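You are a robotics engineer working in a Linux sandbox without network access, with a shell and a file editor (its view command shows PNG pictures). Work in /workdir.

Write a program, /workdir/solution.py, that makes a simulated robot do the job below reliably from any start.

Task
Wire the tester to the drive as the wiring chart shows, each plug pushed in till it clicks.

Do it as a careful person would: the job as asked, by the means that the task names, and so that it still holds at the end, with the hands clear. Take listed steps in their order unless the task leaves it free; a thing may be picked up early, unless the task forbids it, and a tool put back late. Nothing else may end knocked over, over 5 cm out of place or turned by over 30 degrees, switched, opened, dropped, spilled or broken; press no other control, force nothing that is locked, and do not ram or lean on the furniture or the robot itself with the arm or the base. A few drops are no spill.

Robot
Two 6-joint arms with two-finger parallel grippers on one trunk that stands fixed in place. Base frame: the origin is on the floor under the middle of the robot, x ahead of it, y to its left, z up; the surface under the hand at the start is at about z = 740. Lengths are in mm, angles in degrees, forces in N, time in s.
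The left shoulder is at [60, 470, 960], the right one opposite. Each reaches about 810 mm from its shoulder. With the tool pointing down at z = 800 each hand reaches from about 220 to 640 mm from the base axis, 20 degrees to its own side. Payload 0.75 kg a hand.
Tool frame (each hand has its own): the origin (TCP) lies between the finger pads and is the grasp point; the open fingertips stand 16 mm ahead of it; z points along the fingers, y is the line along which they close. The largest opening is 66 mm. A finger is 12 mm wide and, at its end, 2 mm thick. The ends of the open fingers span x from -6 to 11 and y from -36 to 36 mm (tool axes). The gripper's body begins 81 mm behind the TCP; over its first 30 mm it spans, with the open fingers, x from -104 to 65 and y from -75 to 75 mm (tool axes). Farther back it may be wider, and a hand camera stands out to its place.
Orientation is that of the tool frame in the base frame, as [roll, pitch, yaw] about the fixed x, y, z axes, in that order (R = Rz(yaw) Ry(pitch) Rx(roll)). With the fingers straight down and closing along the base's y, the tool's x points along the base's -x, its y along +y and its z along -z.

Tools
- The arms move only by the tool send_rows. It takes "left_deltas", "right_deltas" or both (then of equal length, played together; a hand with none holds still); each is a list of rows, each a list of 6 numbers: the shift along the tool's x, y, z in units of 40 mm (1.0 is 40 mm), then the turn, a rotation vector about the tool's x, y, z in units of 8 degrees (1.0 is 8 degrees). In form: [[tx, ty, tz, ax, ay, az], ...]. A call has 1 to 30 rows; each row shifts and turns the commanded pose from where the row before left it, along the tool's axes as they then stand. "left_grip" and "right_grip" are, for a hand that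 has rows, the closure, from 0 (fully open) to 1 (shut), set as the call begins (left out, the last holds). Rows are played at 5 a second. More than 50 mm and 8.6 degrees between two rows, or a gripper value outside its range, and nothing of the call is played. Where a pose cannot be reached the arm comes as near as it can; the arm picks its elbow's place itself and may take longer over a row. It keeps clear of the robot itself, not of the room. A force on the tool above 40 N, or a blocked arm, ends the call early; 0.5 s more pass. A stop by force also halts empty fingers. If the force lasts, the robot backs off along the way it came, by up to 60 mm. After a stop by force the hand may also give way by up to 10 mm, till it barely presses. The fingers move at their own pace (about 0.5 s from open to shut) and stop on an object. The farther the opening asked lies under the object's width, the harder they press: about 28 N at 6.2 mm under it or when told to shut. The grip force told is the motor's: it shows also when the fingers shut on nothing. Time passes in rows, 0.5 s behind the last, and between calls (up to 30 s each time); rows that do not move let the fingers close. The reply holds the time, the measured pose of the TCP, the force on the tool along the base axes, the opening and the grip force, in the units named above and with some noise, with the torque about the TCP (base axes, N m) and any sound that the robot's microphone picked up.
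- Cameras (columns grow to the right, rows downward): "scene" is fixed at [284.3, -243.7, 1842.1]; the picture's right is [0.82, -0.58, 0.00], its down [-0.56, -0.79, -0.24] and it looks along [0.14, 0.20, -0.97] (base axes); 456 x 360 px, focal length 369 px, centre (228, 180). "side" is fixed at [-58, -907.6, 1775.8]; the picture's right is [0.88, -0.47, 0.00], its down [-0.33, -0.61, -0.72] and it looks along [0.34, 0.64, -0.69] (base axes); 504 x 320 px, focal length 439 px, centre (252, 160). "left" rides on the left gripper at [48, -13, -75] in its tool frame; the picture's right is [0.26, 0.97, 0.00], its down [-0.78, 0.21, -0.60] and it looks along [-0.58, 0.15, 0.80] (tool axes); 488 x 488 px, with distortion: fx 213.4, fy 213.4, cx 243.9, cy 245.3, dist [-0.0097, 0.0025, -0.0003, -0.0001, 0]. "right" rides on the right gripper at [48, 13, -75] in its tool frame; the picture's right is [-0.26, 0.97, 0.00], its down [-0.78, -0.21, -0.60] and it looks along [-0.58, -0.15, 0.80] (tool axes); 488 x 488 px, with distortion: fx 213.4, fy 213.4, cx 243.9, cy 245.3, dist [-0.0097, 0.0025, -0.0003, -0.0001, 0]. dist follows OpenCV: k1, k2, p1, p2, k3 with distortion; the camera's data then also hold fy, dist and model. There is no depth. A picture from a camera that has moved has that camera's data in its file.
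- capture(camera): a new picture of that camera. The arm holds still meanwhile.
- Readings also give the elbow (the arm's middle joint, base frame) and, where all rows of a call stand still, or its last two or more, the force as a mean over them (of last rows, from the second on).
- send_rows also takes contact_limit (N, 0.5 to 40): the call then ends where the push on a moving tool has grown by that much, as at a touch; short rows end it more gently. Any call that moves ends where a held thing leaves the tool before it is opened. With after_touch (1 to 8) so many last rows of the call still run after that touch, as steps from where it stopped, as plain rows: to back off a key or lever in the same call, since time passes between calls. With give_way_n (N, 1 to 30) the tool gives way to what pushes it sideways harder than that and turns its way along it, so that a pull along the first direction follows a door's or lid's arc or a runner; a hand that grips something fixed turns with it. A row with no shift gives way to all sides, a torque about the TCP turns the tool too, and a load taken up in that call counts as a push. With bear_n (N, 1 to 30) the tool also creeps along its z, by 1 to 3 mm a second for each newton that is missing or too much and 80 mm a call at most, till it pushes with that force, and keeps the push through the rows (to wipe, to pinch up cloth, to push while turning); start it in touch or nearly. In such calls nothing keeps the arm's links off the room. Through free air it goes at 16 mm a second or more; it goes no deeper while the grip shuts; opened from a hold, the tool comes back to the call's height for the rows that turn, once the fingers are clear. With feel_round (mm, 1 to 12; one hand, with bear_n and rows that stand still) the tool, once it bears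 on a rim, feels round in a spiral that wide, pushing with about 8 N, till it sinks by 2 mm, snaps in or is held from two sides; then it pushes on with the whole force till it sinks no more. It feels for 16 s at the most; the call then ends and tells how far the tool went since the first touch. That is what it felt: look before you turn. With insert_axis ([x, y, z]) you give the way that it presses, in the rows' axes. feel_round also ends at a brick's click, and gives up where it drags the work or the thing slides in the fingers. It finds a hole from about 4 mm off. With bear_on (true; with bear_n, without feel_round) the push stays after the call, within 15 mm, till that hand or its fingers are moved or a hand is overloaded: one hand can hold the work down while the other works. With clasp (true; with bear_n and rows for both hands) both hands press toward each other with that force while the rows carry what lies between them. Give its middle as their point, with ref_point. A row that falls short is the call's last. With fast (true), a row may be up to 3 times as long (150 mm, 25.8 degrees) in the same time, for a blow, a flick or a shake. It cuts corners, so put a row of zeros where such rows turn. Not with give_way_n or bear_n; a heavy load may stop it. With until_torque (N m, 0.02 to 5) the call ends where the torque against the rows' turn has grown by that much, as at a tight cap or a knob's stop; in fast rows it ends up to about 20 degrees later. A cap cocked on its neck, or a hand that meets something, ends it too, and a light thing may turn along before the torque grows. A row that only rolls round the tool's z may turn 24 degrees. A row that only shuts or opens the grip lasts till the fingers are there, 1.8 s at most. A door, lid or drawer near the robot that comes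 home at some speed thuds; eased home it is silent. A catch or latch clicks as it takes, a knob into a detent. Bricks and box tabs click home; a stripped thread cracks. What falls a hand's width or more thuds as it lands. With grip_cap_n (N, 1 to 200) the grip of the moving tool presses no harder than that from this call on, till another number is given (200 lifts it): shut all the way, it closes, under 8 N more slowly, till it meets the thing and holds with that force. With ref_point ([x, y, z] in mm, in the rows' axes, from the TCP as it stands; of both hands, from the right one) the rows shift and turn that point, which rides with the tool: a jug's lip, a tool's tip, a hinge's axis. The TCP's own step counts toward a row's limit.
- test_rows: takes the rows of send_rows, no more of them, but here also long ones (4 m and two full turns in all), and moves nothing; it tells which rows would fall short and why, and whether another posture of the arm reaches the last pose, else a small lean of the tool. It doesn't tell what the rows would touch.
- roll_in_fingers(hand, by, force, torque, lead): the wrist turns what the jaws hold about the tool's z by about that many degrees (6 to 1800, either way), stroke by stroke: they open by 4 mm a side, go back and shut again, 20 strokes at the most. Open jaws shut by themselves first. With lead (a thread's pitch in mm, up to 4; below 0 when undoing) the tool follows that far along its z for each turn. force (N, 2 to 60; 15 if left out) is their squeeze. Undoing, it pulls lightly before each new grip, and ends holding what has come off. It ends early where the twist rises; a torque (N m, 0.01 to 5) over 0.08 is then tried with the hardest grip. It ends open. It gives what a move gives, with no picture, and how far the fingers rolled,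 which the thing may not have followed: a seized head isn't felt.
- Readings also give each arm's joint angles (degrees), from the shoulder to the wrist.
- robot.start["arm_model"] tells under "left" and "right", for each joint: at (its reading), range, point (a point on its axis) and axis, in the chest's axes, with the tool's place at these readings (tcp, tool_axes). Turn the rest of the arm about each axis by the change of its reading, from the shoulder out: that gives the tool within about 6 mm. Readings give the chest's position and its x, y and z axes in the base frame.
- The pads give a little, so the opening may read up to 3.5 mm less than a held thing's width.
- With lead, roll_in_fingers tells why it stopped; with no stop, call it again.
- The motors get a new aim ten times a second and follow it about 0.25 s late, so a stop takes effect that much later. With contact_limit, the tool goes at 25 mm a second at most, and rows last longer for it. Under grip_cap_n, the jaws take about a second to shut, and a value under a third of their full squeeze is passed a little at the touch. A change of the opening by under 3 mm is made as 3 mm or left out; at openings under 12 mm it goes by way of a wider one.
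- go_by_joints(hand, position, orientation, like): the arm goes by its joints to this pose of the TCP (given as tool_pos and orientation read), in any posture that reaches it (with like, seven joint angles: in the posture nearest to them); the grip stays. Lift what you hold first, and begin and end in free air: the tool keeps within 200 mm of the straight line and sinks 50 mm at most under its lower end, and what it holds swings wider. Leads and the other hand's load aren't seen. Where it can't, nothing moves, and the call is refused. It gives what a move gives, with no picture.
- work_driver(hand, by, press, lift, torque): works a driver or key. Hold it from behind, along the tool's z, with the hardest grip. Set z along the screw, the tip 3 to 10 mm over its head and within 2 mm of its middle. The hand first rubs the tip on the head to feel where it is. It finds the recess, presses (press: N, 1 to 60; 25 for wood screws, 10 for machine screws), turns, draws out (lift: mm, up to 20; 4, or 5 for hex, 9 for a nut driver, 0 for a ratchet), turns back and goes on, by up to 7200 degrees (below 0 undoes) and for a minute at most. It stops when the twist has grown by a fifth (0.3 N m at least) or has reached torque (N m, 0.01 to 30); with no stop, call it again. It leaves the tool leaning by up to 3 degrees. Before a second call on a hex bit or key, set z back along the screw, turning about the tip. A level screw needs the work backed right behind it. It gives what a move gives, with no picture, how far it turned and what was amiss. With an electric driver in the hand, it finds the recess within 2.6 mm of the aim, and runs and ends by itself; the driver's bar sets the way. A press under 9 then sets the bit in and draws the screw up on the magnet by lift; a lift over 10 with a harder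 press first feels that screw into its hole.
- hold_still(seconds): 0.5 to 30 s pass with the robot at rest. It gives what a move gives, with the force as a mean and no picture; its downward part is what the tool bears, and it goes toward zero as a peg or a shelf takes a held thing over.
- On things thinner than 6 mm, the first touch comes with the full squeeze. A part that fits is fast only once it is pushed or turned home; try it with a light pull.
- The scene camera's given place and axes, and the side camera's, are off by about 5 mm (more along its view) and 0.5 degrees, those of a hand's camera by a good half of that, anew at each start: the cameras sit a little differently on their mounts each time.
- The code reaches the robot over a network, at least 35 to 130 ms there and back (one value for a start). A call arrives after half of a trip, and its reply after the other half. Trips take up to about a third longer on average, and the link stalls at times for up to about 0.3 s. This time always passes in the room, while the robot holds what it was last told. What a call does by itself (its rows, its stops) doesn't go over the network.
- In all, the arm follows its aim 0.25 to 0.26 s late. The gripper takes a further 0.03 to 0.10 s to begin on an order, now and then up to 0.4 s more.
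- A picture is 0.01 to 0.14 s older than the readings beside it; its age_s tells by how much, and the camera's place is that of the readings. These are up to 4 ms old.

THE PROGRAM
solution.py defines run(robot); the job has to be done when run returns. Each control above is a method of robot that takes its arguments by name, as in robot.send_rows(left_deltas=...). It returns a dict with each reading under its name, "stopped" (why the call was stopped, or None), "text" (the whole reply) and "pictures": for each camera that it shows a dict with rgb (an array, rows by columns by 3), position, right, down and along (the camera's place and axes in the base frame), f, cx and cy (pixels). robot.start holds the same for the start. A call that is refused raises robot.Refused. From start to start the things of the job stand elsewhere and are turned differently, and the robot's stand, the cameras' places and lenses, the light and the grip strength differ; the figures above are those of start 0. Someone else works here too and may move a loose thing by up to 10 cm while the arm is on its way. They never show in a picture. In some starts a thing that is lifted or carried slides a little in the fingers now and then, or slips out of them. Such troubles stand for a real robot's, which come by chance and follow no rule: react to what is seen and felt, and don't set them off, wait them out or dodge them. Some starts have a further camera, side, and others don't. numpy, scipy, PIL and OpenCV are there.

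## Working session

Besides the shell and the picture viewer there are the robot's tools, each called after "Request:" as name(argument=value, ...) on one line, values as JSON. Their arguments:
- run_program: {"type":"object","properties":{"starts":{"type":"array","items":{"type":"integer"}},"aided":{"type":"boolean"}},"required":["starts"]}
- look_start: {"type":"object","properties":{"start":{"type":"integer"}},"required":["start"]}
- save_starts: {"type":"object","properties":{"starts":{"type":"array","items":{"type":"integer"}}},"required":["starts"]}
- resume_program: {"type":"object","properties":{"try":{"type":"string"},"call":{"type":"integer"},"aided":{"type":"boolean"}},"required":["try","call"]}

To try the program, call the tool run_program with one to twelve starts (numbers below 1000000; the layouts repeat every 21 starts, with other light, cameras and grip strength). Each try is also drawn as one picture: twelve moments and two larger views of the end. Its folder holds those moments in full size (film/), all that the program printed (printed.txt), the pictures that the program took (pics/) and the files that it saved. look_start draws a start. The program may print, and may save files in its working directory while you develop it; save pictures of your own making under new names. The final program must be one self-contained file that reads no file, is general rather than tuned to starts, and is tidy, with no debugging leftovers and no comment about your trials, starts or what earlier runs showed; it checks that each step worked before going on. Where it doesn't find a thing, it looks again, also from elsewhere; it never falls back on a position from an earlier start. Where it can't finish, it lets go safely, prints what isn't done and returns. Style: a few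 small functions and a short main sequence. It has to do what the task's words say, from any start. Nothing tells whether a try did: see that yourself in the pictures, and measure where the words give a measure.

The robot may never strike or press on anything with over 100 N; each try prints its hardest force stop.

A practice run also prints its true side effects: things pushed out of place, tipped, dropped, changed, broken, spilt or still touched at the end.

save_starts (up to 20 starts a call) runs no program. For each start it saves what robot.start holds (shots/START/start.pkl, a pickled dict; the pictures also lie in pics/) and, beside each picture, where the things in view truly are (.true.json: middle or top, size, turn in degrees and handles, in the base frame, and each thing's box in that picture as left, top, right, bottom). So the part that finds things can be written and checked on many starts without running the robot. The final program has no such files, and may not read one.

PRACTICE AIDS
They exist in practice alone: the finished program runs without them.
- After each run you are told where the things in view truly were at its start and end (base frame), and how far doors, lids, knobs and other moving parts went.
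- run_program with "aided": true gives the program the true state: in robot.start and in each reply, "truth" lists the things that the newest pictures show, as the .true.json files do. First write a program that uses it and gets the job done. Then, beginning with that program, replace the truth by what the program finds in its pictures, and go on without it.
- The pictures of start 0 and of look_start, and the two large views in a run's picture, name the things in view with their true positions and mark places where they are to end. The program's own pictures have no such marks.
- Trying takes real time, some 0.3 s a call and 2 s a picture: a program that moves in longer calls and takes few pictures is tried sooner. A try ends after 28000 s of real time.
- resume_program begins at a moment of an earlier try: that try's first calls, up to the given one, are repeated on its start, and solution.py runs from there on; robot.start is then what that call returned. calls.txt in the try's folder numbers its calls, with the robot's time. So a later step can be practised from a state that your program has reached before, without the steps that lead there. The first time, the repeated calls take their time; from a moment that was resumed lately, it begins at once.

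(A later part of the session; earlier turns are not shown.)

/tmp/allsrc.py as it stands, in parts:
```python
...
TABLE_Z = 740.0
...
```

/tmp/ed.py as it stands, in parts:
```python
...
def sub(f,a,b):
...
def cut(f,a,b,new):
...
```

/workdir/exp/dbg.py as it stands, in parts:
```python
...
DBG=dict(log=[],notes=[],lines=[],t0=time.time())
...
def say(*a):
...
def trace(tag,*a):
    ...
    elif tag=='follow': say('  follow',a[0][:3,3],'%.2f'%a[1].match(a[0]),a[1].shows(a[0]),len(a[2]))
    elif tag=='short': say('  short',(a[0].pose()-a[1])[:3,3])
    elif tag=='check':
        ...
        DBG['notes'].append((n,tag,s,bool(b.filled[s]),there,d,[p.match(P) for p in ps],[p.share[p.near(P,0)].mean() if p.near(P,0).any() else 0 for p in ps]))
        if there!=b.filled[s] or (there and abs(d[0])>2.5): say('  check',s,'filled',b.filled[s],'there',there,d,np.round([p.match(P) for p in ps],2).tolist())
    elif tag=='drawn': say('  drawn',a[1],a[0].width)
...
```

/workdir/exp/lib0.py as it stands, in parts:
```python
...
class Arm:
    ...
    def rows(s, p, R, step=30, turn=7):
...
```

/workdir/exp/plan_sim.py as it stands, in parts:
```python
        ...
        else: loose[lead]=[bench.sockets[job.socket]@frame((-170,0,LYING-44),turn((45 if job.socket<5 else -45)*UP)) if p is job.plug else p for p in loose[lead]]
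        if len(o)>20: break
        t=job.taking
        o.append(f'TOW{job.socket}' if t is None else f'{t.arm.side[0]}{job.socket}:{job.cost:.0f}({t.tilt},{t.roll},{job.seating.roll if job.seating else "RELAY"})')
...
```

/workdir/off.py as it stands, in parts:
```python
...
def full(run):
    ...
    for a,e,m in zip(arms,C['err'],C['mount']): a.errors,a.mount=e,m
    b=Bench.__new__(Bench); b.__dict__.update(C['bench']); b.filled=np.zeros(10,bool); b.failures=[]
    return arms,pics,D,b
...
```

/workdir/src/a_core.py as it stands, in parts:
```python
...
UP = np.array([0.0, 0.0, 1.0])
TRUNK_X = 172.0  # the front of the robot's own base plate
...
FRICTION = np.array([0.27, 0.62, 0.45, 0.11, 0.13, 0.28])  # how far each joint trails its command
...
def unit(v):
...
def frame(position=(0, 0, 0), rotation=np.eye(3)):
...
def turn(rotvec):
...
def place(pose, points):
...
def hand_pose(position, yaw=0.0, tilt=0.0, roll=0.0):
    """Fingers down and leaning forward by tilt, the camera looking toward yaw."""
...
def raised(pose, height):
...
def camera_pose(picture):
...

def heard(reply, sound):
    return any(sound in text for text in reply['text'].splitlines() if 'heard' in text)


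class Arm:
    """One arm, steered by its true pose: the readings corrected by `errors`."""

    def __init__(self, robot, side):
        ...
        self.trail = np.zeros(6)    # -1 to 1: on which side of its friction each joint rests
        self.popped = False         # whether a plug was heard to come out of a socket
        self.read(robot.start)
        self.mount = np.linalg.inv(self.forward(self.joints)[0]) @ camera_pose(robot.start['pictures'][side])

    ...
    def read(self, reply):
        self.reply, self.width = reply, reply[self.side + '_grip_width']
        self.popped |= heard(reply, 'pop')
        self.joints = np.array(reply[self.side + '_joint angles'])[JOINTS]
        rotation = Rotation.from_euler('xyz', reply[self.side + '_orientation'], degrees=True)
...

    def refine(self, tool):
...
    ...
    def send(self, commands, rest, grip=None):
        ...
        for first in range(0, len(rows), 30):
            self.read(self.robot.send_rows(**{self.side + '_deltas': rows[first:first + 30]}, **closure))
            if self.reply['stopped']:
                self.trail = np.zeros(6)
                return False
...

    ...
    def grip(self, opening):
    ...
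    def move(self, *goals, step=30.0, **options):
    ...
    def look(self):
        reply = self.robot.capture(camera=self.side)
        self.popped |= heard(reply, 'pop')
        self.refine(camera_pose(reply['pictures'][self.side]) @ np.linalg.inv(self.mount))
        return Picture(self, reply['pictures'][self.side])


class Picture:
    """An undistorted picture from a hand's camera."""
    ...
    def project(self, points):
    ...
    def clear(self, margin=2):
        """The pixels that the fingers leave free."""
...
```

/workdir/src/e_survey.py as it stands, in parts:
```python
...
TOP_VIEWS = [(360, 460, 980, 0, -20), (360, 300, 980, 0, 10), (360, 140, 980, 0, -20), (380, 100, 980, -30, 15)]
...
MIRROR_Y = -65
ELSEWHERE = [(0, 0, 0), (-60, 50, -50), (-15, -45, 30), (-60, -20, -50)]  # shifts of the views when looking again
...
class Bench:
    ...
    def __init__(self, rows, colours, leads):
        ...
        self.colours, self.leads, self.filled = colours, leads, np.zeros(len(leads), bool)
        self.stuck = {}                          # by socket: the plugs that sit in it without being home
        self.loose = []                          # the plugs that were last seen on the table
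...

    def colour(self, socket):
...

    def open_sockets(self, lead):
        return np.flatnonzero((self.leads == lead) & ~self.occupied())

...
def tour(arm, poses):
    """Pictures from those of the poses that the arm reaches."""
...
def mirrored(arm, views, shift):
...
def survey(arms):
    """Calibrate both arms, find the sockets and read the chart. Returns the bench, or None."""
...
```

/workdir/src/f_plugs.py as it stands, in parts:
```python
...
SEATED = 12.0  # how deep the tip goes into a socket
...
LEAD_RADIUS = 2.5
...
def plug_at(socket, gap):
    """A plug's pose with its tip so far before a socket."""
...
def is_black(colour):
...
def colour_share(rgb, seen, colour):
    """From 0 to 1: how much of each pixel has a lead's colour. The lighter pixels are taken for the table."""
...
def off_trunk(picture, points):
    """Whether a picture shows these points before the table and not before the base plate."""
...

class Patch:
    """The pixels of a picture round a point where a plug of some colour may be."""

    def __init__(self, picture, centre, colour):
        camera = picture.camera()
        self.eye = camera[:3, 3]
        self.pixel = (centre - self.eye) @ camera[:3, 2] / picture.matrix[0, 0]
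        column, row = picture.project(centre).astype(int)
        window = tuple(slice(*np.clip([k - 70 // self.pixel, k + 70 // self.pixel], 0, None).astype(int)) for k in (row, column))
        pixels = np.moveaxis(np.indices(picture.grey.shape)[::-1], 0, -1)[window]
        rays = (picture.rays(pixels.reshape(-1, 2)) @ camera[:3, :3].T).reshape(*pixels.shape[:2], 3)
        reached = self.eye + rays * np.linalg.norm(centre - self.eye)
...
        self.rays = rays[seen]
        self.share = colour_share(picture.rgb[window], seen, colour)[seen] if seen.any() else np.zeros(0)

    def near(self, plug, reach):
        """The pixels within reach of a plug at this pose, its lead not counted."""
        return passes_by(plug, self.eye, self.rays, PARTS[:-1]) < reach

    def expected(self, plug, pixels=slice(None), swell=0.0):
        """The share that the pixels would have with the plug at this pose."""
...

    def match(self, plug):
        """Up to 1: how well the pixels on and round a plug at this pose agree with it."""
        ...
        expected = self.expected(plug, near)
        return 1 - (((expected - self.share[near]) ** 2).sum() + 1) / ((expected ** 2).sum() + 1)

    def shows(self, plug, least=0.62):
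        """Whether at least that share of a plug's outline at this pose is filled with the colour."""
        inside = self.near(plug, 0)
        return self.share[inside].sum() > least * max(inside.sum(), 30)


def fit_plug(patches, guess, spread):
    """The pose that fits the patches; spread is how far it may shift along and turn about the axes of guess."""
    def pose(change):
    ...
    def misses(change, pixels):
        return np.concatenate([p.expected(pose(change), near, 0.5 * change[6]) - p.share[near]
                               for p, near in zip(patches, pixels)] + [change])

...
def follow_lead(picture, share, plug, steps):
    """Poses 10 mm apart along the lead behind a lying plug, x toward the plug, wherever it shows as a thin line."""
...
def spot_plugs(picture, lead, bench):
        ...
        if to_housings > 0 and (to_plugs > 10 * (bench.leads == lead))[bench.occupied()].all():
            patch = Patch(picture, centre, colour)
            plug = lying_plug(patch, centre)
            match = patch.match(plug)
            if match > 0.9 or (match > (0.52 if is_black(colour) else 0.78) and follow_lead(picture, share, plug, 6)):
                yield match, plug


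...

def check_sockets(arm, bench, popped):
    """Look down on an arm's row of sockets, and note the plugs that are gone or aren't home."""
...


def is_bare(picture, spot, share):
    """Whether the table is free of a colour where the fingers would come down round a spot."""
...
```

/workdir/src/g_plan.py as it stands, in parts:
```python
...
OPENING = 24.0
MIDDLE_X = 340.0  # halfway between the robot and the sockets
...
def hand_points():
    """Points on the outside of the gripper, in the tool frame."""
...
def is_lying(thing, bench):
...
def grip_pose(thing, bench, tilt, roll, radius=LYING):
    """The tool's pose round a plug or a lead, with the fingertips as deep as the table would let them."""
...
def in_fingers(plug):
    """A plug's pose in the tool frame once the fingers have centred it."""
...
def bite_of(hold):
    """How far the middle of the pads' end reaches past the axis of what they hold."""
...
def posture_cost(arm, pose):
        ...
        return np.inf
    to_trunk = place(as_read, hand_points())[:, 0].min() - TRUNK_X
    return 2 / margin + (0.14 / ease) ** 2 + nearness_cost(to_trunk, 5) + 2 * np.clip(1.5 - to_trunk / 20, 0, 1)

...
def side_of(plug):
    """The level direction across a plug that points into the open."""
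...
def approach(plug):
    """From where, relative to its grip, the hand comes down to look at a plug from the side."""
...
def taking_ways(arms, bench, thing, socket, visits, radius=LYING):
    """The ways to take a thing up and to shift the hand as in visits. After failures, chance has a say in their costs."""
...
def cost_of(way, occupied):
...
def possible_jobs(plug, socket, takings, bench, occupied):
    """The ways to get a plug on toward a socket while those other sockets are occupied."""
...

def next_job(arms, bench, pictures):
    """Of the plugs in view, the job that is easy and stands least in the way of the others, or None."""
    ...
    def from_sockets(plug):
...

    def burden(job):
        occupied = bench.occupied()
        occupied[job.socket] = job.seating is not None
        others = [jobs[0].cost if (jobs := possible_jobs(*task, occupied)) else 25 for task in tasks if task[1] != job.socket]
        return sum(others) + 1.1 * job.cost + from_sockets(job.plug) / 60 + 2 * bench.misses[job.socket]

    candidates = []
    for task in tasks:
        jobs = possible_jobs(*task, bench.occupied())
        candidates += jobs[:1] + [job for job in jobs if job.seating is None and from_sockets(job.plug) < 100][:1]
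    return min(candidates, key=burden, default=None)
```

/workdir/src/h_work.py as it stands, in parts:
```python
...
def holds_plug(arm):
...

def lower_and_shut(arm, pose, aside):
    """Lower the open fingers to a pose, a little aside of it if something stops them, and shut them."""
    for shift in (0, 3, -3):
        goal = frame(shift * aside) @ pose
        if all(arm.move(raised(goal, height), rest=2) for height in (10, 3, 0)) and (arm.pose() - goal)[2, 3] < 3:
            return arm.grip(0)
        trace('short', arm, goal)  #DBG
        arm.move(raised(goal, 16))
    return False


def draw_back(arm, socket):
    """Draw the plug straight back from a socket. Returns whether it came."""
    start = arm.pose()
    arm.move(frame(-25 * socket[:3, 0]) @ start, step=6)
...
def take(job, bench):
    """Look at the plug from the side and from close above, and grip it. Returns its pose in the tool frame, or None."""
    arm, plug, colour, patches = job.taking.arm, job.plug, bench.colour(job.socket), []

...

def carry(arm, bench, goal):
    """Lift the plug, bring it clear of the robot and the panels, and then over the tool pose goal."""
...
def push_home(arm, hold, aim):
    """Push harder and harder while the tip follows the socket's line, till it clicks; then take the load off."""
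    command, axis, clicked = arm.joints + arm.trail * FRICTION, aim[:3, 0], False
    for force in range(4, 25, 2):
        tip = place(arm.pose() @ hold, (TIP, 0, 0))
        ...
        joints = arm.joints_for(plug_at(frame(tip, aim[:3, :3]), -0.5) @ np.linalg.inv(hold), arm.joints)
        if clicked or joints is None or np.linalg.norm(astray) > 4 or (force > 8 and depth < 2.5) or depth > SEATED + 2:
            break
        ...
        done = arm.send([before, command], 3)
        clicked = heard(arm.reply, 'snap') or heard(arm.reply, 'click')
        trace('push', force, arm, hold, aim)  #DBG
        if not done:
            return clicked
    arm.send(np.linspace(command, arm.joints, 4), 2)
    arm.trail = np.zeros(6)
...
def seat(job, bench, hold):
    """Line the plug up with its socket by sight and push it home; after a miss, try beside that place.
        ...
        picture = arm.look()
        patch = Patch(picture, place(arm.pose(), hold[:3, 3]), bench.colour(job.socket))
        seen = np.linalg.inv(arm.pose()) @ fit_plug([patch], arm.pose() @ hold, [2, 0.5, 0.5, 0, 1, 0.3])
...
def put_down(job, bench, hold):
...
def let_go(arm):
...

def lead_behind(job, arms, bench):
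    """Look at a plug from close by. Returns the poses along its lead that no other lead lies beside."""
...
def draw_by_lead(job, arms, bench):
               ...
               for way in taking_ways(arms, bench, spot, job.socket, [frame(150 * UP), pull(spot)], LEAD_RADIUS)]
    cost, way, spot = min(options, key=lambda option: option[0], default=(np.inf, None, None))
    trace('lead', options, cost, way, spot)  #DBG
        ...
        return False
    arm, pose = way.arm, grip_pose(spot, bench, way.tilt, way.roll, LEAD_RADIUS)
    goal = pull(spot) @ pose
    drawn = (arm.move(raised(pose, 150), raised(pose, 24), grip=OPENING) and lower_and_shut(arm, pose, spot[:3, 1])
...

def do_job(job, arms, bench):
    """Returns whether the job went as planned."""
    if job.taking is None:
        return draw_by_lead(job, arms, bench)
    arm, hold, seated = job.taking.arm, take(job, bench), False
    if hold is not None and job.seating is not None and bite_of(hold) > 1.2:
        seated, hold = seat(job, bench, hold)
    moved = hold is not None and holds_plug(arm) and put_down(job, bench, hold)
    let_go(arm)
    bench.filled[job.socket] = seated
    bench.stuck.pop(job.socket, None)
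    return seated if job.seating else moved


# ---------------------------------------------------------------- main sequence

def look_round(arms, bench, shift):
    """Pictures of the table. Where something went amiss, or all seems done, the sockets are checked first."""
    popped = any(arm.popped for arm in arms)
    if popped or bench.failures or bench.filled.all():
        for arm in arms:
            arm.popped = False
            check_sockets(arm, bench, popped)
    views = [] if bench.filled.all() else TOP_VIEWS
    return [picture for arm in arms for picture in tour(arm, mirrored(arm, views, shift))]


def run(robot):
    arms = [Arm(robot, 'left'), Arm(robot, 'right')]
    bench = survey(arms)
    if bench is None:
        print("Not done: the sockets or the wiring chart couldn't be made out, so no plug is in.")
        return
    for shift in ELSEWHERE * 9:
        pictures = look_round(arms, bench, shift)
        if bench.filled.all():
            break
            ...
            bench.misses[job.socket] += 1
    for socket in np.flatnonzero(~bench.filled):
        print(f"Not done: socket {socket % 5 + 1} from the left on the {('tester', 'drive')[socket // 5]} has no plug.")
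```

```bash
cd /workdir && export OMP_NUM_THREADS=1 && cp -r src old/src023 && cat > /tmp/a.py <<'EOF'
exec(open('/tmp/ed.py').read())
A,E,F,P,H='src/a_core.py','src/e_survey.py','src/f_plugs.py','src/g_plan.py','src/h_work.py'
# sounds
cut(A,"def heard(reply","class Arm","")
sub(A,"        self.popped = False         # whether a plug was heard to come out of a socket\n","        self.clicked = False        # whether a click was heard since this was last reset\n")
sub(A,"""        self.reply, self.width = reply, reply[self.side + '_grip_width']
        self.popped |= heard(reply, 'pop')
""","""        self.width = reply[self.side + '_grip_width']
        self.reply = reply  #DBG
        self.clicked |= any('heard' in text and ('snap' in text or 'click' in text) for text in reply['text'].splitlines())
""")
sub(A,"""            self.read(self.robot.send_rows(**{self.side + '_deltas': rows[first:first + 30]}, **closure))
            if self.reply['stopped']:
""","""            reply = self.robot.send_rows(**{self.side + '_deltas': rows[first:first + 30]}, **closure)
            self.read(reply)
            if reply['stopped']:
""")
sub(A,"""        reply = self.robot.capture(camera=self.side)
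        self.popped |= heard(reply, 'pop')
        self.refine(camera_pose(reply['pictures'][self.side]) @ np.linalg.inv(self.mount))
        return Picture(self, reply['pictures'][self.side])
""","""        picture = self.robot.capture(camera=self.side)['pictures'][self.side]
        self.refine(camera_pose(picture) @ np.linalg.inv(self.mount))
        return Picture(self, picture)
""")
sub(H,"    command, axis, clicked = arm.joints + arm.trail * FRICTION, aim[:3, 0], False\n","    command, axis, arm.clicked = arm.joints + arm.trail * FRICTION, aim[:3, 0], False\n")
sub(H,"if clicked or joints is None","if arm.clicked or joints is None")
sub(H,"        clicked = heard(arm.reply, 'snap') or heard(arm.reply, 'click')\n","")
sub(H,"            return clicked\n","            return arm.clicked\n")
sub(H,"    return clicked\n","    return arm.clicked\n")
# bench
cut(E,"        self.stuck = {}  ","    def open_sockets",'''        self.clicked = {}                        # by socket that was tried: whether its plug clicked
        self.stuck = {}                          # by socket: the plug that sits in it without being home
        self.loose = []                          # the plugs that were last seen on the table
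        self.put_by = None                       # the socket whose plug the last job laid down
        self.failures = []                       # where plugs lay when a job with them failed
        self.misses = np.zeros(len(leads), int)  # how many jobs failed, for each socket
        self.idle = 0                            # how often no job was found
        self.dice = np.random.default_rng(0)

''')
# patch
cut(F,"class Patch:","    def near(",'''class Patch:
    """The pixels of a picture round a point where a plug of some lead may be."""

    def __init__(self, picture, centre, lead, colours):
        camera = picture.camera()
        self.eye = camera[:3, 3]
        self.pixel = (centre - self.eye) @ camera[:3, 2] / picture.matrix[0, 0]
        column, row = picture.project(centre).astype(int)
        window = tuple(slice(*np.clip([k - 70 // self.pixel, k + 70 // self.pixel], 0, None).astype(int)) for k in (row, column))
        pixels = np.moveaxis(np.indices(picture.grey.shape)[::-1], 0, -1)[window]
        rays = (picture.rays(pixels.reshape(-1, 2)) @ camera[:3, :3].T).reshape(*pixels.shape[:2], 3)
        reached = self.eye + rays * np.linalg.norm(centre - self.eye)
        seen = (picture.clear(1)[window] > 0) & (np.linalg.norm(reached - centre, axis=2) < 40) & off_trunk(picture, reached)
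        shares = np.array([colour_share(picture.rgb[window], seen, colour)[seen] if seen.any() else [] for colour in colours])
        self.rays, self.share = rays[seen], shares[lead]
        # 0 where another lead may hide the plug; the black one can't be told from shadows
        self.open = np.clip(1 + self.share - 1.5 * shares[[not is_black(colour) for colour in colours]].max(0), 0, 1)
        self.open[self.share > 0.5] = 1

''')
sub(F,"return 1 - (((expected - self.share[near]) ** 2).sum() + 1) / ((expected ** 2).sum() + 1)","return 1 - ((expected - self.share[near]) ** 2 @ (1 + self.open[near]) / 2 + 1) / (expected @ expected + 1)")
sub(F,"least * max(inside.sum(), 30)","least * max(self.open[inside].sum(), inside.sum() / 2, 30)")
sub(F,"[p.expected(pose(change), near, 0.5 * change[6]) - p.share[near]\n","[(p.expected(pose(change), near, 0.5 * change[6]) - p.share[near]) * p.open[near]\n")
sub(F,"patch = Patch(picture, centre, colour)","patch = Patch(picture, centre, lead, bench.colours)")
sub(F,"""            if match > 0.9 or (match > (0.52 if is_black(colour) else 0.78) and follow_lead(picture, share, plug, 6)):
""","""            leeway = min(0.03 * bench.idle, 0.15)
            if match + leeway > 0.9 or (match + leeway > (0.55 if is_black(colour) else 0.8) and follow_lead(picture, share, plug, 6)):
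""")
cut(F,"def check_sockets","def is_bare",'''def check_sockets(arm, bench):
    """Look down on the sockets of an arm's row that were tried, and note whether each plug is there and home."""
    middle = 1 if arm.sign > 0 else 8
    tried = [socket for socket in bench.clicked if socket // 5 == middle // 5]
    view = hand_pose(place(bench.sockets[middle], (0, 30 * arm.sign, 105)), -15 * arm.sign, 8, -28 * arm.sign)
    for picture, socket in itertools.product(tour(arm, [view] if tried else []), tried):
        home = plug_at(bench.sockets[socket], -SEATED)
        patch = Patch(picture, home[:3, 3], bench.leads[socket], bench.colours)
        plug = fit_plug([patch], home @ frame((-3, 0, 0)), [5, 0.7, 0.7, 0, 2, 2])
        deeper, *aside = place(np.linalg.inv(home), plug[:3, 3])
        there = patch.shows(plug, 0.45) and np.hypot(*aside) < 8
        trace('check', socket, home, plug, [patch], there, bench)  #DBG
        bench.filled[socket] = bench.clicked[socket] and there and deeper > -4.2
        bench.stuck.pop(socket, None)
        if there and not bench.filled[socket]:
            bench.stuck[socket] = plug


''')
# planner
sub(P,"    to_trunk = place(as_read, hand_points())[:, 0].min() - TRUNK_X\n","    x, _, z = place(as_read, hand_points()).T\n    to_trunk = (x - TRUNK_X - np.where(z < TABLE_Z + 50, 5, -7)).min()\n")
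sub(P,"def next_job(",'''def covers(bench, socket, plug):
    """From 0 to 1: how likely the lead from a socket is to come to lie on a loose plug."""
    ahead, inward = (bench.sockets[socket] - plug)[:2, 3] * [1, 1 if socket < 5 else -1]
    return np.interp(inward, [-50, -10, 200, 300], [0, 1, 1, 0]) * np.interp(ahead, [140, 200], [1, 0])


def next_job(''')
cut(P,"    def burden(job):","    candidates = []",'''    def burden(job):
        occupied = bench.occupied()
        occupied[job.socket] = job.seating is not None
        others = [jobs[0].cost if (jobs := possible_jobs(*task, occupied)) else 25 for task in tasks if task[1] != job.socket]
        covered = [covers(bench, job.socket, plug) for plug, socket in pairs
                   if job.seating and bench.leads[socket] != bench.leads[job.socket] and is_lying(plug, bench)]
        return (sum(others) + 1.1 * job.cost + 1.5 * sum(covered) + from_sockets(job.plug) / 80
                + 2 * bench.misses[job.socket] - 4 * (job.socket == bench.put_by))

''')
# handling
cut(H,"def lower_and_shut","def draw_back",'''def lower_and_shut(arm, pose, aside):
    """Lower the open fingers to a pose, a little aside of it if something stops them, and shut them."""
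    for shift in (0, 3, -3):
        goal = frame(shift * aside) @ pose
        if all(arm.move(raised(goal, height), rest=2) for height in (10, 3, 0)) and (arm.pose() - goal)[2, 3] < 3:
            if (arm.pose() - goal)[2, 3] > 0.8:
                arm.move(goal, rest=2, grip=18)
            return arm.grip(0)
        trace('short', arm, goal)  #DBG
        arm.move(raised(goal, 16))
    return False


''')
cut(H,"    arm, plug, colour, patches = job.taking.arm","def carry",'''    arm, plug, lead, patches = job.taking.arm, job.plug, bench.leads[job.socket], []

    def above(height):
        return raised(grip_pose(plug, bench, job.taking.tilt, job.taking.roll), height)

    def sighted(spread, least, *goals):
        nonlocal plug
        if not arm.move(*goals, rest=3, grip=OPENING):
            return False
        patches.append(Patch(arm.look(), plug[:3, 3], lead, bench.colours))
        plug = fit_plug(patches, plug, spread)
        trace('hover', plug, patches[-1].match(plug), job, bench)  #DBG
        return patches[-1].shows(plug, least)

    rise, pitch = (0.3, 0.3) if is_black(bench.colours[lead]) else (1, 2)  # a black plug's outline runs into its shadow
    if not (sighted([5, 5, 0, 0, 0, 8], 0.6, *[shift @ above(0) for shift in approach(plug)])
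            and sighted([3, 3, rise, 0, pitch, 5], 0.35, above(66), above(24))
            and lower_and_shut(arm, above(0), side_of(plug))):
        return None
    if 15.2 < arm.width < 20:  # a lead beside the plug is caught too: grip above it
        trace('wide', arm)  #DBG
        arm.grip(OPENING)
        arm.move(raised(arm.pose(), 3.5), rest=2)
        arm.grip(0)
    hold = in_fingers(np.linalg.inv(arm.pose()) @ plug)
    trace('grip', np.linalg.inv(arm.pose()) @ plug, arm, above(0))  #DBG
    free = holds_plug(arm) and (is_lying(plug, bench) or draw_back(arm, bench.sockets[job.socket]))
    return hold if free else None


''')
sub(H,"hold[:3, 3]), bench.colour(job.socket))","hold[:3, 3]), bench.leads[job.socket], bench.colours)")
cut(H,"def lead_behind","    cost, way, spot = min(",'''def lead_behind(job, arm, bench):
    """Look at a plug's lead. Returns poses along it, turned either way, where no other lead lies beside it."""
    lead = bench.leads[job.socket]
    x, y, _ = place(job.plug, (-150, 0, 0))
    for picture in tour(arm, [hand_pose(((x + MIDDLE_X) / 2 + 30, y, bench.table + 190), 0, -15)]):
        shares = [colour_share(picture.rgb, picture.clear() > 0, colour) for colour in bench.colours]
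        patch = Patch(picture, job.plug[:3, 3], lead, bench.colours)
        plug = fit_plug([patch], job.plug, [4, 4, 0, 0, 0, 8])
        spots = follow_lead(picture, shares.pop(lead), plug, 40)
        trace('follow', plug, patch, spots)  #DBG
        if patch.shows(plug, 0.5) and len(spots) > 5:
            return [spot @ frame(rotation=turn(angle * UP)) for spot in spots[2:] for angle in (0, 180)
                    if is_bare(picture, spot, np.max(shares, 0))]
    return []


def draw_by_lead(job, arms, bench):
    """Take hold of the lead behind a plug that can't be gripped where it lies, and draw it into the open."""
    def pull(spot):
        return frame(55 * unit((spot - job.plug)[:3, 3]) + (np.clip(MIDDLE_X + 10 - spot[0, 3], -60, 120), 0, 35))

    arm = arms[0] if job.plug[1, 3] > MIRROR_Y else arms[1]
    options = [(cost_of(way, bench.occupied()) + np.linalg.norm((spot - job.plug)[:3, 3]) / 40, way, spot)
               for spot in lead_behind(job, arm, bench)
               for way in taking_ways([arm], bench, spot, job.socket, [frame(150 * UP), pull(spot)], LEAD_RADIUS)]
''')
sub(H,"    arm, pose = way.arm, grip_pose(spot, bench, way.tilt, way.roll, LEAD_RADIUS)\n","    pose = grip_pose(spot, bench, way.tilt, way.roll, LEAD_RADIUS)\n")
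cut(H,"def do_job","    for socket in np.flatnonzero(~bench.filled)",'''def do_job(job, arms, bench):
    """Returns whether the job went as planned."""
    bench.put_by = None
    if job.taking is None:
        return draw_by_lead(job, arms, bench)
    arm, hold, seated = job.taking.arm, take(job, bench), False
    if hold is not None and job.seating is not None and bite_of(hold) > 1.2:
        seated, hold = seat(job, bench, hold)
        bench.clicked[job.socket] = bench.filled[job.socket] = seated
    if hold is not None and holds_plug(arm) and put_down(job, bench, hold):
        bench.put_by = job.socket
    let_go(arm)
    return seated if job.seating else bench.put_by is not None


# ---------------------------------------------------------------- main sequence

def run(robot):
    arms = [Arm(robot, 'left'), Arm(robot, 'right')]
    bench = survey(arms)
    if bench is None:
        print("Not done: the sockets or the wiring chart couldn't be made out, so no plug is in.")
        return
    for shift in ELSEWHERE * 10:
        for arm in arms:
            check_sockets(arm, bench)
        if bench.filled.all():
            break
        job = next_job(arms, bench, [picture for arm in arms for picture in tour(arm, mirrored(arm, TOP_VIEWS, shift))])
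        trace('job', job, bench)  #DBG
        if job is None:
            bench.idle += 1
        elif not do_job(job, arms, bench):
            bench.failures.append(job.plug)
            bench.misses[job.socket] += 1
''')
sub('exp/dbg.py',"    elif tag=='short':","    elif tag=='wide': say('  wide',a[0].width)\n    elif tag=='short':")
sub('exp/dbg.py',"abs(d[0])>2.5","abs(d[0])>3")
sub('exp/plan_sim.py',"        if len(o)>20: break\n","        bench.put_by=None if job.seating else job.socket\n        if len(o)>20: break\n")
sub('off.py',"b.filled=np.zeros(10,bool); b.failures=[]","b.filled=np.zeros(10,bool); b.failures=[]; b.idle=0; b.put_by=None; b.stuck={}; b.clicked={}")
EOF
python3 /tmp/a.py && grep -n "bench.colour(\|\.colour(" src/*.py; ./build && (./py exp/plan_sim.py 0 1 2 3 4 > /tmp/p1.txt 2>&1 & ./py exp/plan_sim.py 5 6 7 8 9 10 > /tmp/p2.txt 2>&1; wait; cat /tmp/p1.txt /tmp/p2.txt)
```

```text
1246 solution.py
0 5s r9:1(13,0,0) r8:1(13,0,0) l3:2(20,0,0) l4:1(20,0,-12) l1:3(6,-12,0) l0:1(13,0,0) r6:1(13,0,0) r7:1(13,0,0) r5:3(13,-24,0) l2:4(13,12,0)
1 5s r8:5(13,24,0) r9:1(13,0,0) r7:1(13,0,0) r6:1(13,0,0) l4:4(28,0,-36) r3:2(20,0,0) l0:4(13,-24,0) l1:2(13,0,-12) r5:3(13,-12,0) l2:7(13,24,-12)
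2 4s r6:4(13,24,0) l4:2(13,0,0) l1:4(13,-24,0) r9:1(13,0,0) r8:2(13,12,0) l3:1(13,0,0) l0:1(13,0,0) r7:1(13,0,0) r5:1(20,0,0) l2:1(20,0,0)
3 6s r8:3(13,12,0) r9:7(0,12,RELAY) r9:1(13,0,0) l3:8(0,12,RELAY) l3:1(20,0,-12) l1:1(13,0,0) l0:1(13,0,0) r7:1(13,0,0) l4:2(20,0,-12) r6:1(13,0,0) l2:1(20,0,0) r5:3(20,-12,0)
4 5s r8:5(13,24,0) r9:1(13,0,0) l1:2(13,0,-12) l0:1(13,0,-12) r7:1(13,0,0) r6:1(13,0,0) l4:4(28,0,-36) l3:3(20,0,-24) l2:2(20,0,-12) r5:7(13,-24,0)
5 5s l1:4(13,-24,-12) l0:1(13,0,0) r8:4(13,24,0) r9:1(13,0,0) l4:3(28,0,-24) r7:1(13,0,0) r6:1(13,0,0) r5:1(13,0,0) l3:2(20,0,-24) l2:2(20,0,-12)
6 5s r9:3(13,12,0) r8:1(13,0,0) r4:1(20,0,0) l1:1(13,0,0) l3:1(20,0,-12) r7:1(13,0,0) r6:1(13,0,0) l0:1(13,0,0) l2:8(13,24,-12) r5:14(0,-36,RELAY) r5:1(13,0,0)
7 5s l1:2(20,-12,0) l3:1(20,0,-12) r9:1(13,0,0) r7:1(13,0,0) r8:4(13,12,0) r6:1(13,0,0) l0:1(13,0,0) l4:2(28,0,-12) r5:1(13,0,0) l2:2(20,0,0)
8 6s l1:4(13,-12,-12) r9:1(13,0,0) l0:1(13,0,-12) r8:1(13,0,0) r7:1(13,0,0) l3:2(20,0,-24) r4:4(36,-12,0) r6:1(20,0,0) r5:5(13,-24,0) l2:15(0,36,RELAY) r2:2(13,0,12)
9 5s l4:2(13,-12,0) l1:1(13,0,0) r6:1(13,0,0) l3:1(13,0,0) l0:1(13,0,0) r5:2(13,-12,0) l2:7(13,24,0) r9:9(20,24,RELAY) r8:4(13,24,0) r7:1(13,0,0) r9:1(13,-12,0)
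10 5s r8:4(13,24,0) l3:1(20,0,0) l1:1(13,0,0) l0:1(13,0,0) r6:1(13,0,0) r9:1(13,0,0) r7:1(13,0,0) r5:2(13,-12,0) l2:2(13,12,0) l4:14(0,36,RELAY) r4:2(13,12,12)
```

```bash
cd /workdir; wc -l src/*.py; cat build; cat src/a_core.py
```

```text
  234 src/a_core.py
   62 src/b_calib.py
  102 src/c_sockets.py
   79 src/d_chart.py
   98 src/e_survey.py
  204 src/f_plugs.py
  161 src/g_plan.py
  231 src/h_work.py
 1171 total
#!/bin/bash
cd /workdir
if [ "$1" = final ]; then cat src/*.py | grep -v '#DBG' > solution.py; else cat src/*.py exp/dbg.py > solution.py; fi
python3 -m py_compile solution.py && wc -l solution.py
"""Wire the tester to the drive as the wiring chart shows.

Poses are 4 x 4 matrices in the base frame; lengths are in mm, angles in degrees.
"""
import collections
import functools
import itertools

import cv2
import numpy as np
from scipy import ndimage
from scipy.optimize import least_squares, linear_sum_assignment
from scipy.spatial.transform import Rotation

UP = np.array([0.0, 0.0, 1.0])
TRUNK_X = 172.0  # the front of the robot's own base plate
JOINTS = [0, 1, 3, 4, 5, 6]
FRICTION = np.array([0.27, 0.62, 0.45, 0.11, 0.13, 0.28])  # how far each joint trails its command
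STIFFNESS = np.array([1.33, 4.5, 4.1, 1.0, 1.45, 0.5])     # N m for each degree that a joint lags
# A finger in the tool frame, level by level: z, front x, back x, inner y and outer y, both from the pad.
FINGER = np.array([(-75, -36, 22, 5, 32), (-62, -30, 22, 4.5, 28), (-30, -19, 21, 2.6, 19), (16, -2, 9, 0, 2)])


# ---------------------------------------------------------------- geometry

def unit(v):
    return np.asarray(v, float) / np.linalg.norm(v, axis=-1, keepdims=True)


def frame(position=(0, 0, 0), rotation=np.eye(3)):
    pose = np.eye(4)
    pose[:3, :3], pose[:3, 3] = rotation, position
    return pose


def turn(rotvec):
    return cv2.Rodrigues(np.radians(np.asarray(rotvec, float)))[0]


def rotvec(rotation):
    return Rotation.from_matrix(rotation).as_rotvec(degrees=True)


def place(pose, points):
    return np.asarray(points, float) @ pose[:3, :3].T + pose[:3, 3]


def hand_pose(position, yaw=0.0, tilt=0.0, roll=0.0):
    """Fingers down and leaning forward by tilt, the camera looking toward yaw."""
    lean = Rotation.from_euler('ZXY', [yaw, roll, -tilt], degrees=True).as_matrix()
    return frame(position, lean @ np.diag([-1.0, 1.0, -1.0]))


def raised(pose, height):
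    return frame(height * UP) @ pose


def line(start, end, step=30.0, step_turn=6.5):
    """Poses along the straight way from start to end, without the first."""
    shift, spin = end[:3, 3] - start[:3, 3], rotvec(end[:3, :3] @ start[:3, :3].T)
    count = int(max(np.linalg.norm(shift) / step, np.linalg.norm(spin) / step_turn)) + 1
    return [frame(start[:3, 3] + shift * k / count, turn(spin * k / count) @ start[:3, :3])
            for k in range(1, count + 1)]


# ---------------------------------------------------------------- arms

def camera_pose(picture):
    axes = np.transpose([picture[axis] for axis in ('right', 'down', 'along')])
    return frame(picture['position'], turn(rotvec(axes)))


class Arm:
    """One arm, steered by its true pose: the readings corrected by `errors`."""

    def __init__(self, robot, side):
        self.robot, self.side, self.sign = robot, side, 1 if side == 'left' else -1
        model, chest = robot.start['arm_model'][side], robot.start['chest position']
        self.zero = np.array(model['at'])[JOINTS]
        self.limits = np.array(model['range'])[JOINTS]
        self.pivots = np.array(model['point'])[JOINTS] + chest
        self.axes = unit(np.array(model['axis'])[JOINTS])
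        self.tool = frame(np.add(model['tcp'], chest), turn(rotvec(np.transpose(model['tool_axes']))))
        self.errors = np.zeros(15)  # joint zeros, camera shift, camera turn, shift of the arm
        self.trail = np.zeros(6)    # -1 to 1: on which side of its friction each joint rests
        self.clicked = False        # whether a click was heard since this was last reset
        self.read(robot.start)
        self.mount = np.linalg.inv(self.forward(self.joints)[0]) @ camera_pose(robot.start['pictures'][side])

    def forward(self, joints):
        """The tool's pose at these joint angles, and its Jacobian."""
        pose, axes, pivots = np.eye(4), [], []
        for axis, pivot, angle in zip(self.axes, self.pivots, joints - self.zero):
            axes.append(pose[:3, :3] @ axis)
            pivots.append(place(pose, pivot))
            spin = turn(axis * angle)
            pose = pose @ frame(pivot - spin @ pivot, spin)
        pose = pose @ self.tool
        return pose, np.vstack([np.radians(np.cross(axes, pose[:3, 3] - pivots)).T, np.transpose(axes)])

    def inverse(self, goal, joints):
        """The joint angles near the given ones that reach goal, or None."""
        for _ in range(40):
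            pose, jacobian = self.forward(joints)
            miss = np.r_[goal[:3, 3] - pose[:3, 3], rotvec(goal[:3, :3] @ pose[:3, :3].T)]
            if np.abs(miss).max() < 0.005:
                return joints
            step = np.linalg.lstsq(jacobian, miss, rcond=None)[0]
            joints = joints + step * min(1.0, 20 / np.abs(step).max())
        return None

    def read(self, reply):
        self.width = reply[self.side + '_grip_width']
        self.reply = reply  #DBG
        self.clicked |= any('heard' in text and ('snap' in text or 'click' in text) for text in reply['text'].splitlines())
        self.joints = np.array(reply[self.side + '_joint angles'])[JOINTS]
        rotation = Rotation.from_euler('xyz', reply[self.side + '_orientation'], degrees=True)
        self.refine(frame(reply[self.side + '_tool_pos'], rotation.as_matrix()))

    def refine(self, tool):
        """Bring the joint angles in line with a reading of the tool's pose, which is finer."""
        finer = self.inverse(tool, self.joints)
        if finer is not None and np.abs(finer - self.joints).max() < 3:
            self.joints = finer

    def pose(self, joints=None):
        joints = self.joints if joints is None else joints
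        return frame(self.errors[12:]) @ self.forward(joints + self.errors[:6])[0]

    def lens(self):
        """The camera's pose in the tool frame."""
        return self.mount @ frame(self.errors[6:9], turn(self.errors[9:12]))

    def joints_for(self, pose, near):
        joints = self.inverse(frame(-self.errors[12:]) @ pose, near + self.errors[:6])
        return None if joints is None else joints - self.errors[:6]

    def strain(self, point, force):
        """By how much the command has to lead each joint for the tool to push with this force at a point."""
        pose, jacobian = self.forward(self.joints + self.errors[:6])
        moment = np.degrees(jacobian[:3].T @ force) + jacobian[3:].T @ np.cross(point - pose[:3, 3], force)
        return moment / 1000 / STIFFNESS

    def plan(self, goals, step=30.0):
        """Joint angles along straight lines through the goals, or None where they leave the reach."""
        path, start = [self.joints], self.pose()
        for goal in goals:
            for pose in line(start, goal, step):
                joints = self.joints_for(pose, path[-1])
                if joints is None or np.abs(joints - np.clip(joints, *self.limits.T)).max() > 0:
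                    return None
                path.append(joints)
            start = goal
        return path

    def send(self, commands, rest, grip=None):
        """Play commanded joint angles, of which the first is the one that holds now."""
        rows, last = [], self.forward(commands[0])[0]
        for command in commands[1:]:
            for pose in line(last, self.forward(command)[0], 45, 8):
                change, last = np.linalg.inv(last) @ pose, pose
                rows.append(np.r_[change[:3, 3] / 40, rotvec(change[:3, :3]) / 8].tolist())
        rows += [[0.0] * 6] * rest
        closure = {} if grip is None else {self.side + '_grip': float(1 - grip / 66)}
        for first in range(0, len(rows), 30):
            reply = self.robot.send_rows(**{self.side + '_deltas': rows[first:first + 30]}, **closure)
            self.read(reply)
            if reply['stopped']:
                self.trail = np.zeros(6)
                return False
        return True

    def play(self, path, rest=1, grip=None):
        """Send the joints along a path, each led by as much as its friction holds it back."""
        commands = [path[0] + self.trail * FRICTION]
        for before, joints in zip(path, path[1:]):
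            lead = np.clip((joints - before) / 0.06, -1, 1)
            self.trail = self.trail + (np.sign(lead) - self.trail) * lead ** 2
            commands.append(joints + self.trail * FRICTION)
        return self.send(commands, rest, grip)

    def grip(self, opening):
        return self.send([self.joints + self.trail * FRICTION], 4, opening)

    def move(self, *goals, step=30.0, **options):
        path = self.plan(goals, step)
        return path is not None and self.play(path, **options)

    def look(self):
        picture = self.robot.capture(camera=self.side)['pictures'][self.side]
        self.refine(camera_pose(picture) @ np.linalg.inv(self.mount))
        return Picture(self, picture)


class Picture:
    """An undistorted picture from a hand's camera."""

    def __init__(self, arm, data):
        self.arm, self.joints, self.width = arm, arm.joints, arm.width
        self.matrix = np.array([[data['f'], 0, data['cx']],
                                [0, data.get('fy', data['f']), data['cy']], [0, 0, 1.0]])
        size = data['rgb'].shape[1::-1]
        maps = cv2.initUndistortRectifyMap(self.matrix, np.array(data.get('dist', np.zeros(5)), float),
                                           None, self.matrix, size, cv2.CV_32FC1)
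        self.rgb = cv2.remap(data['rgb'], *maps, cv2.INTER_CUBIC, borderMode=cv2.BORDER_REPLICATE)
        self.grey = cv2.cvtColor(self.rgb, cv2.COLOR_RGB2GRAY)
        self.features = None

    def camera(self):
        return self.arm.pose(self.joints) @ self.arm.lens()

    def project(self, points):
        seen = place(np.linalg.inv(self.camera()), points)
        seen[..., 2] = np.maximum(seen[..., 2], 1.0)
        return (seen[..., :2] / seen[..., 2:]) * self.matrix.diagonal()[:2] + self.matrix[:2, 2]

    def rays(self, pixels):
        """Directions of these pixels in the camera's own axes."""
        return unit(np.c_[pixels, np.ones(len(pixels))] @ np.linalg.inv(self.matrix).T)

    def clear(self, margin=2):
        """The pixels that the fingers leave free."""
        clear = np.ones(self.grey.shape, np.uint8)
        for side in (-1, 1):
            corners = [(x, side * (y + self.width / 2 + 0.5), z) for z, *rest in FINGER for x in rest[:2] for y in rest[2:]]
            pixels = self.project(place(self.arm.pose(self.joints), corners))
            cv2.fillConvexPoly(clear, cv2.convexHull(np.int32(pixels.round())), 0)
        return cv2.erode(clear, np.ones((2 * margin + 1, 2 * margin + 1)), borderValue=0)

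    def sample(self, image, points):
        """The values of an image of this picture at 3D points (rows by columns by 3), and where it sees them."""
        pixels = self.project(points).astype(np.float32)
        return (cv2.remap(image.astype(np.float32), pixels, None, cv2.INTER_LINEAR),
                cv2.remap(self.clear(), pixels, None, cv2.INTER_NEAREST) > 0)
```

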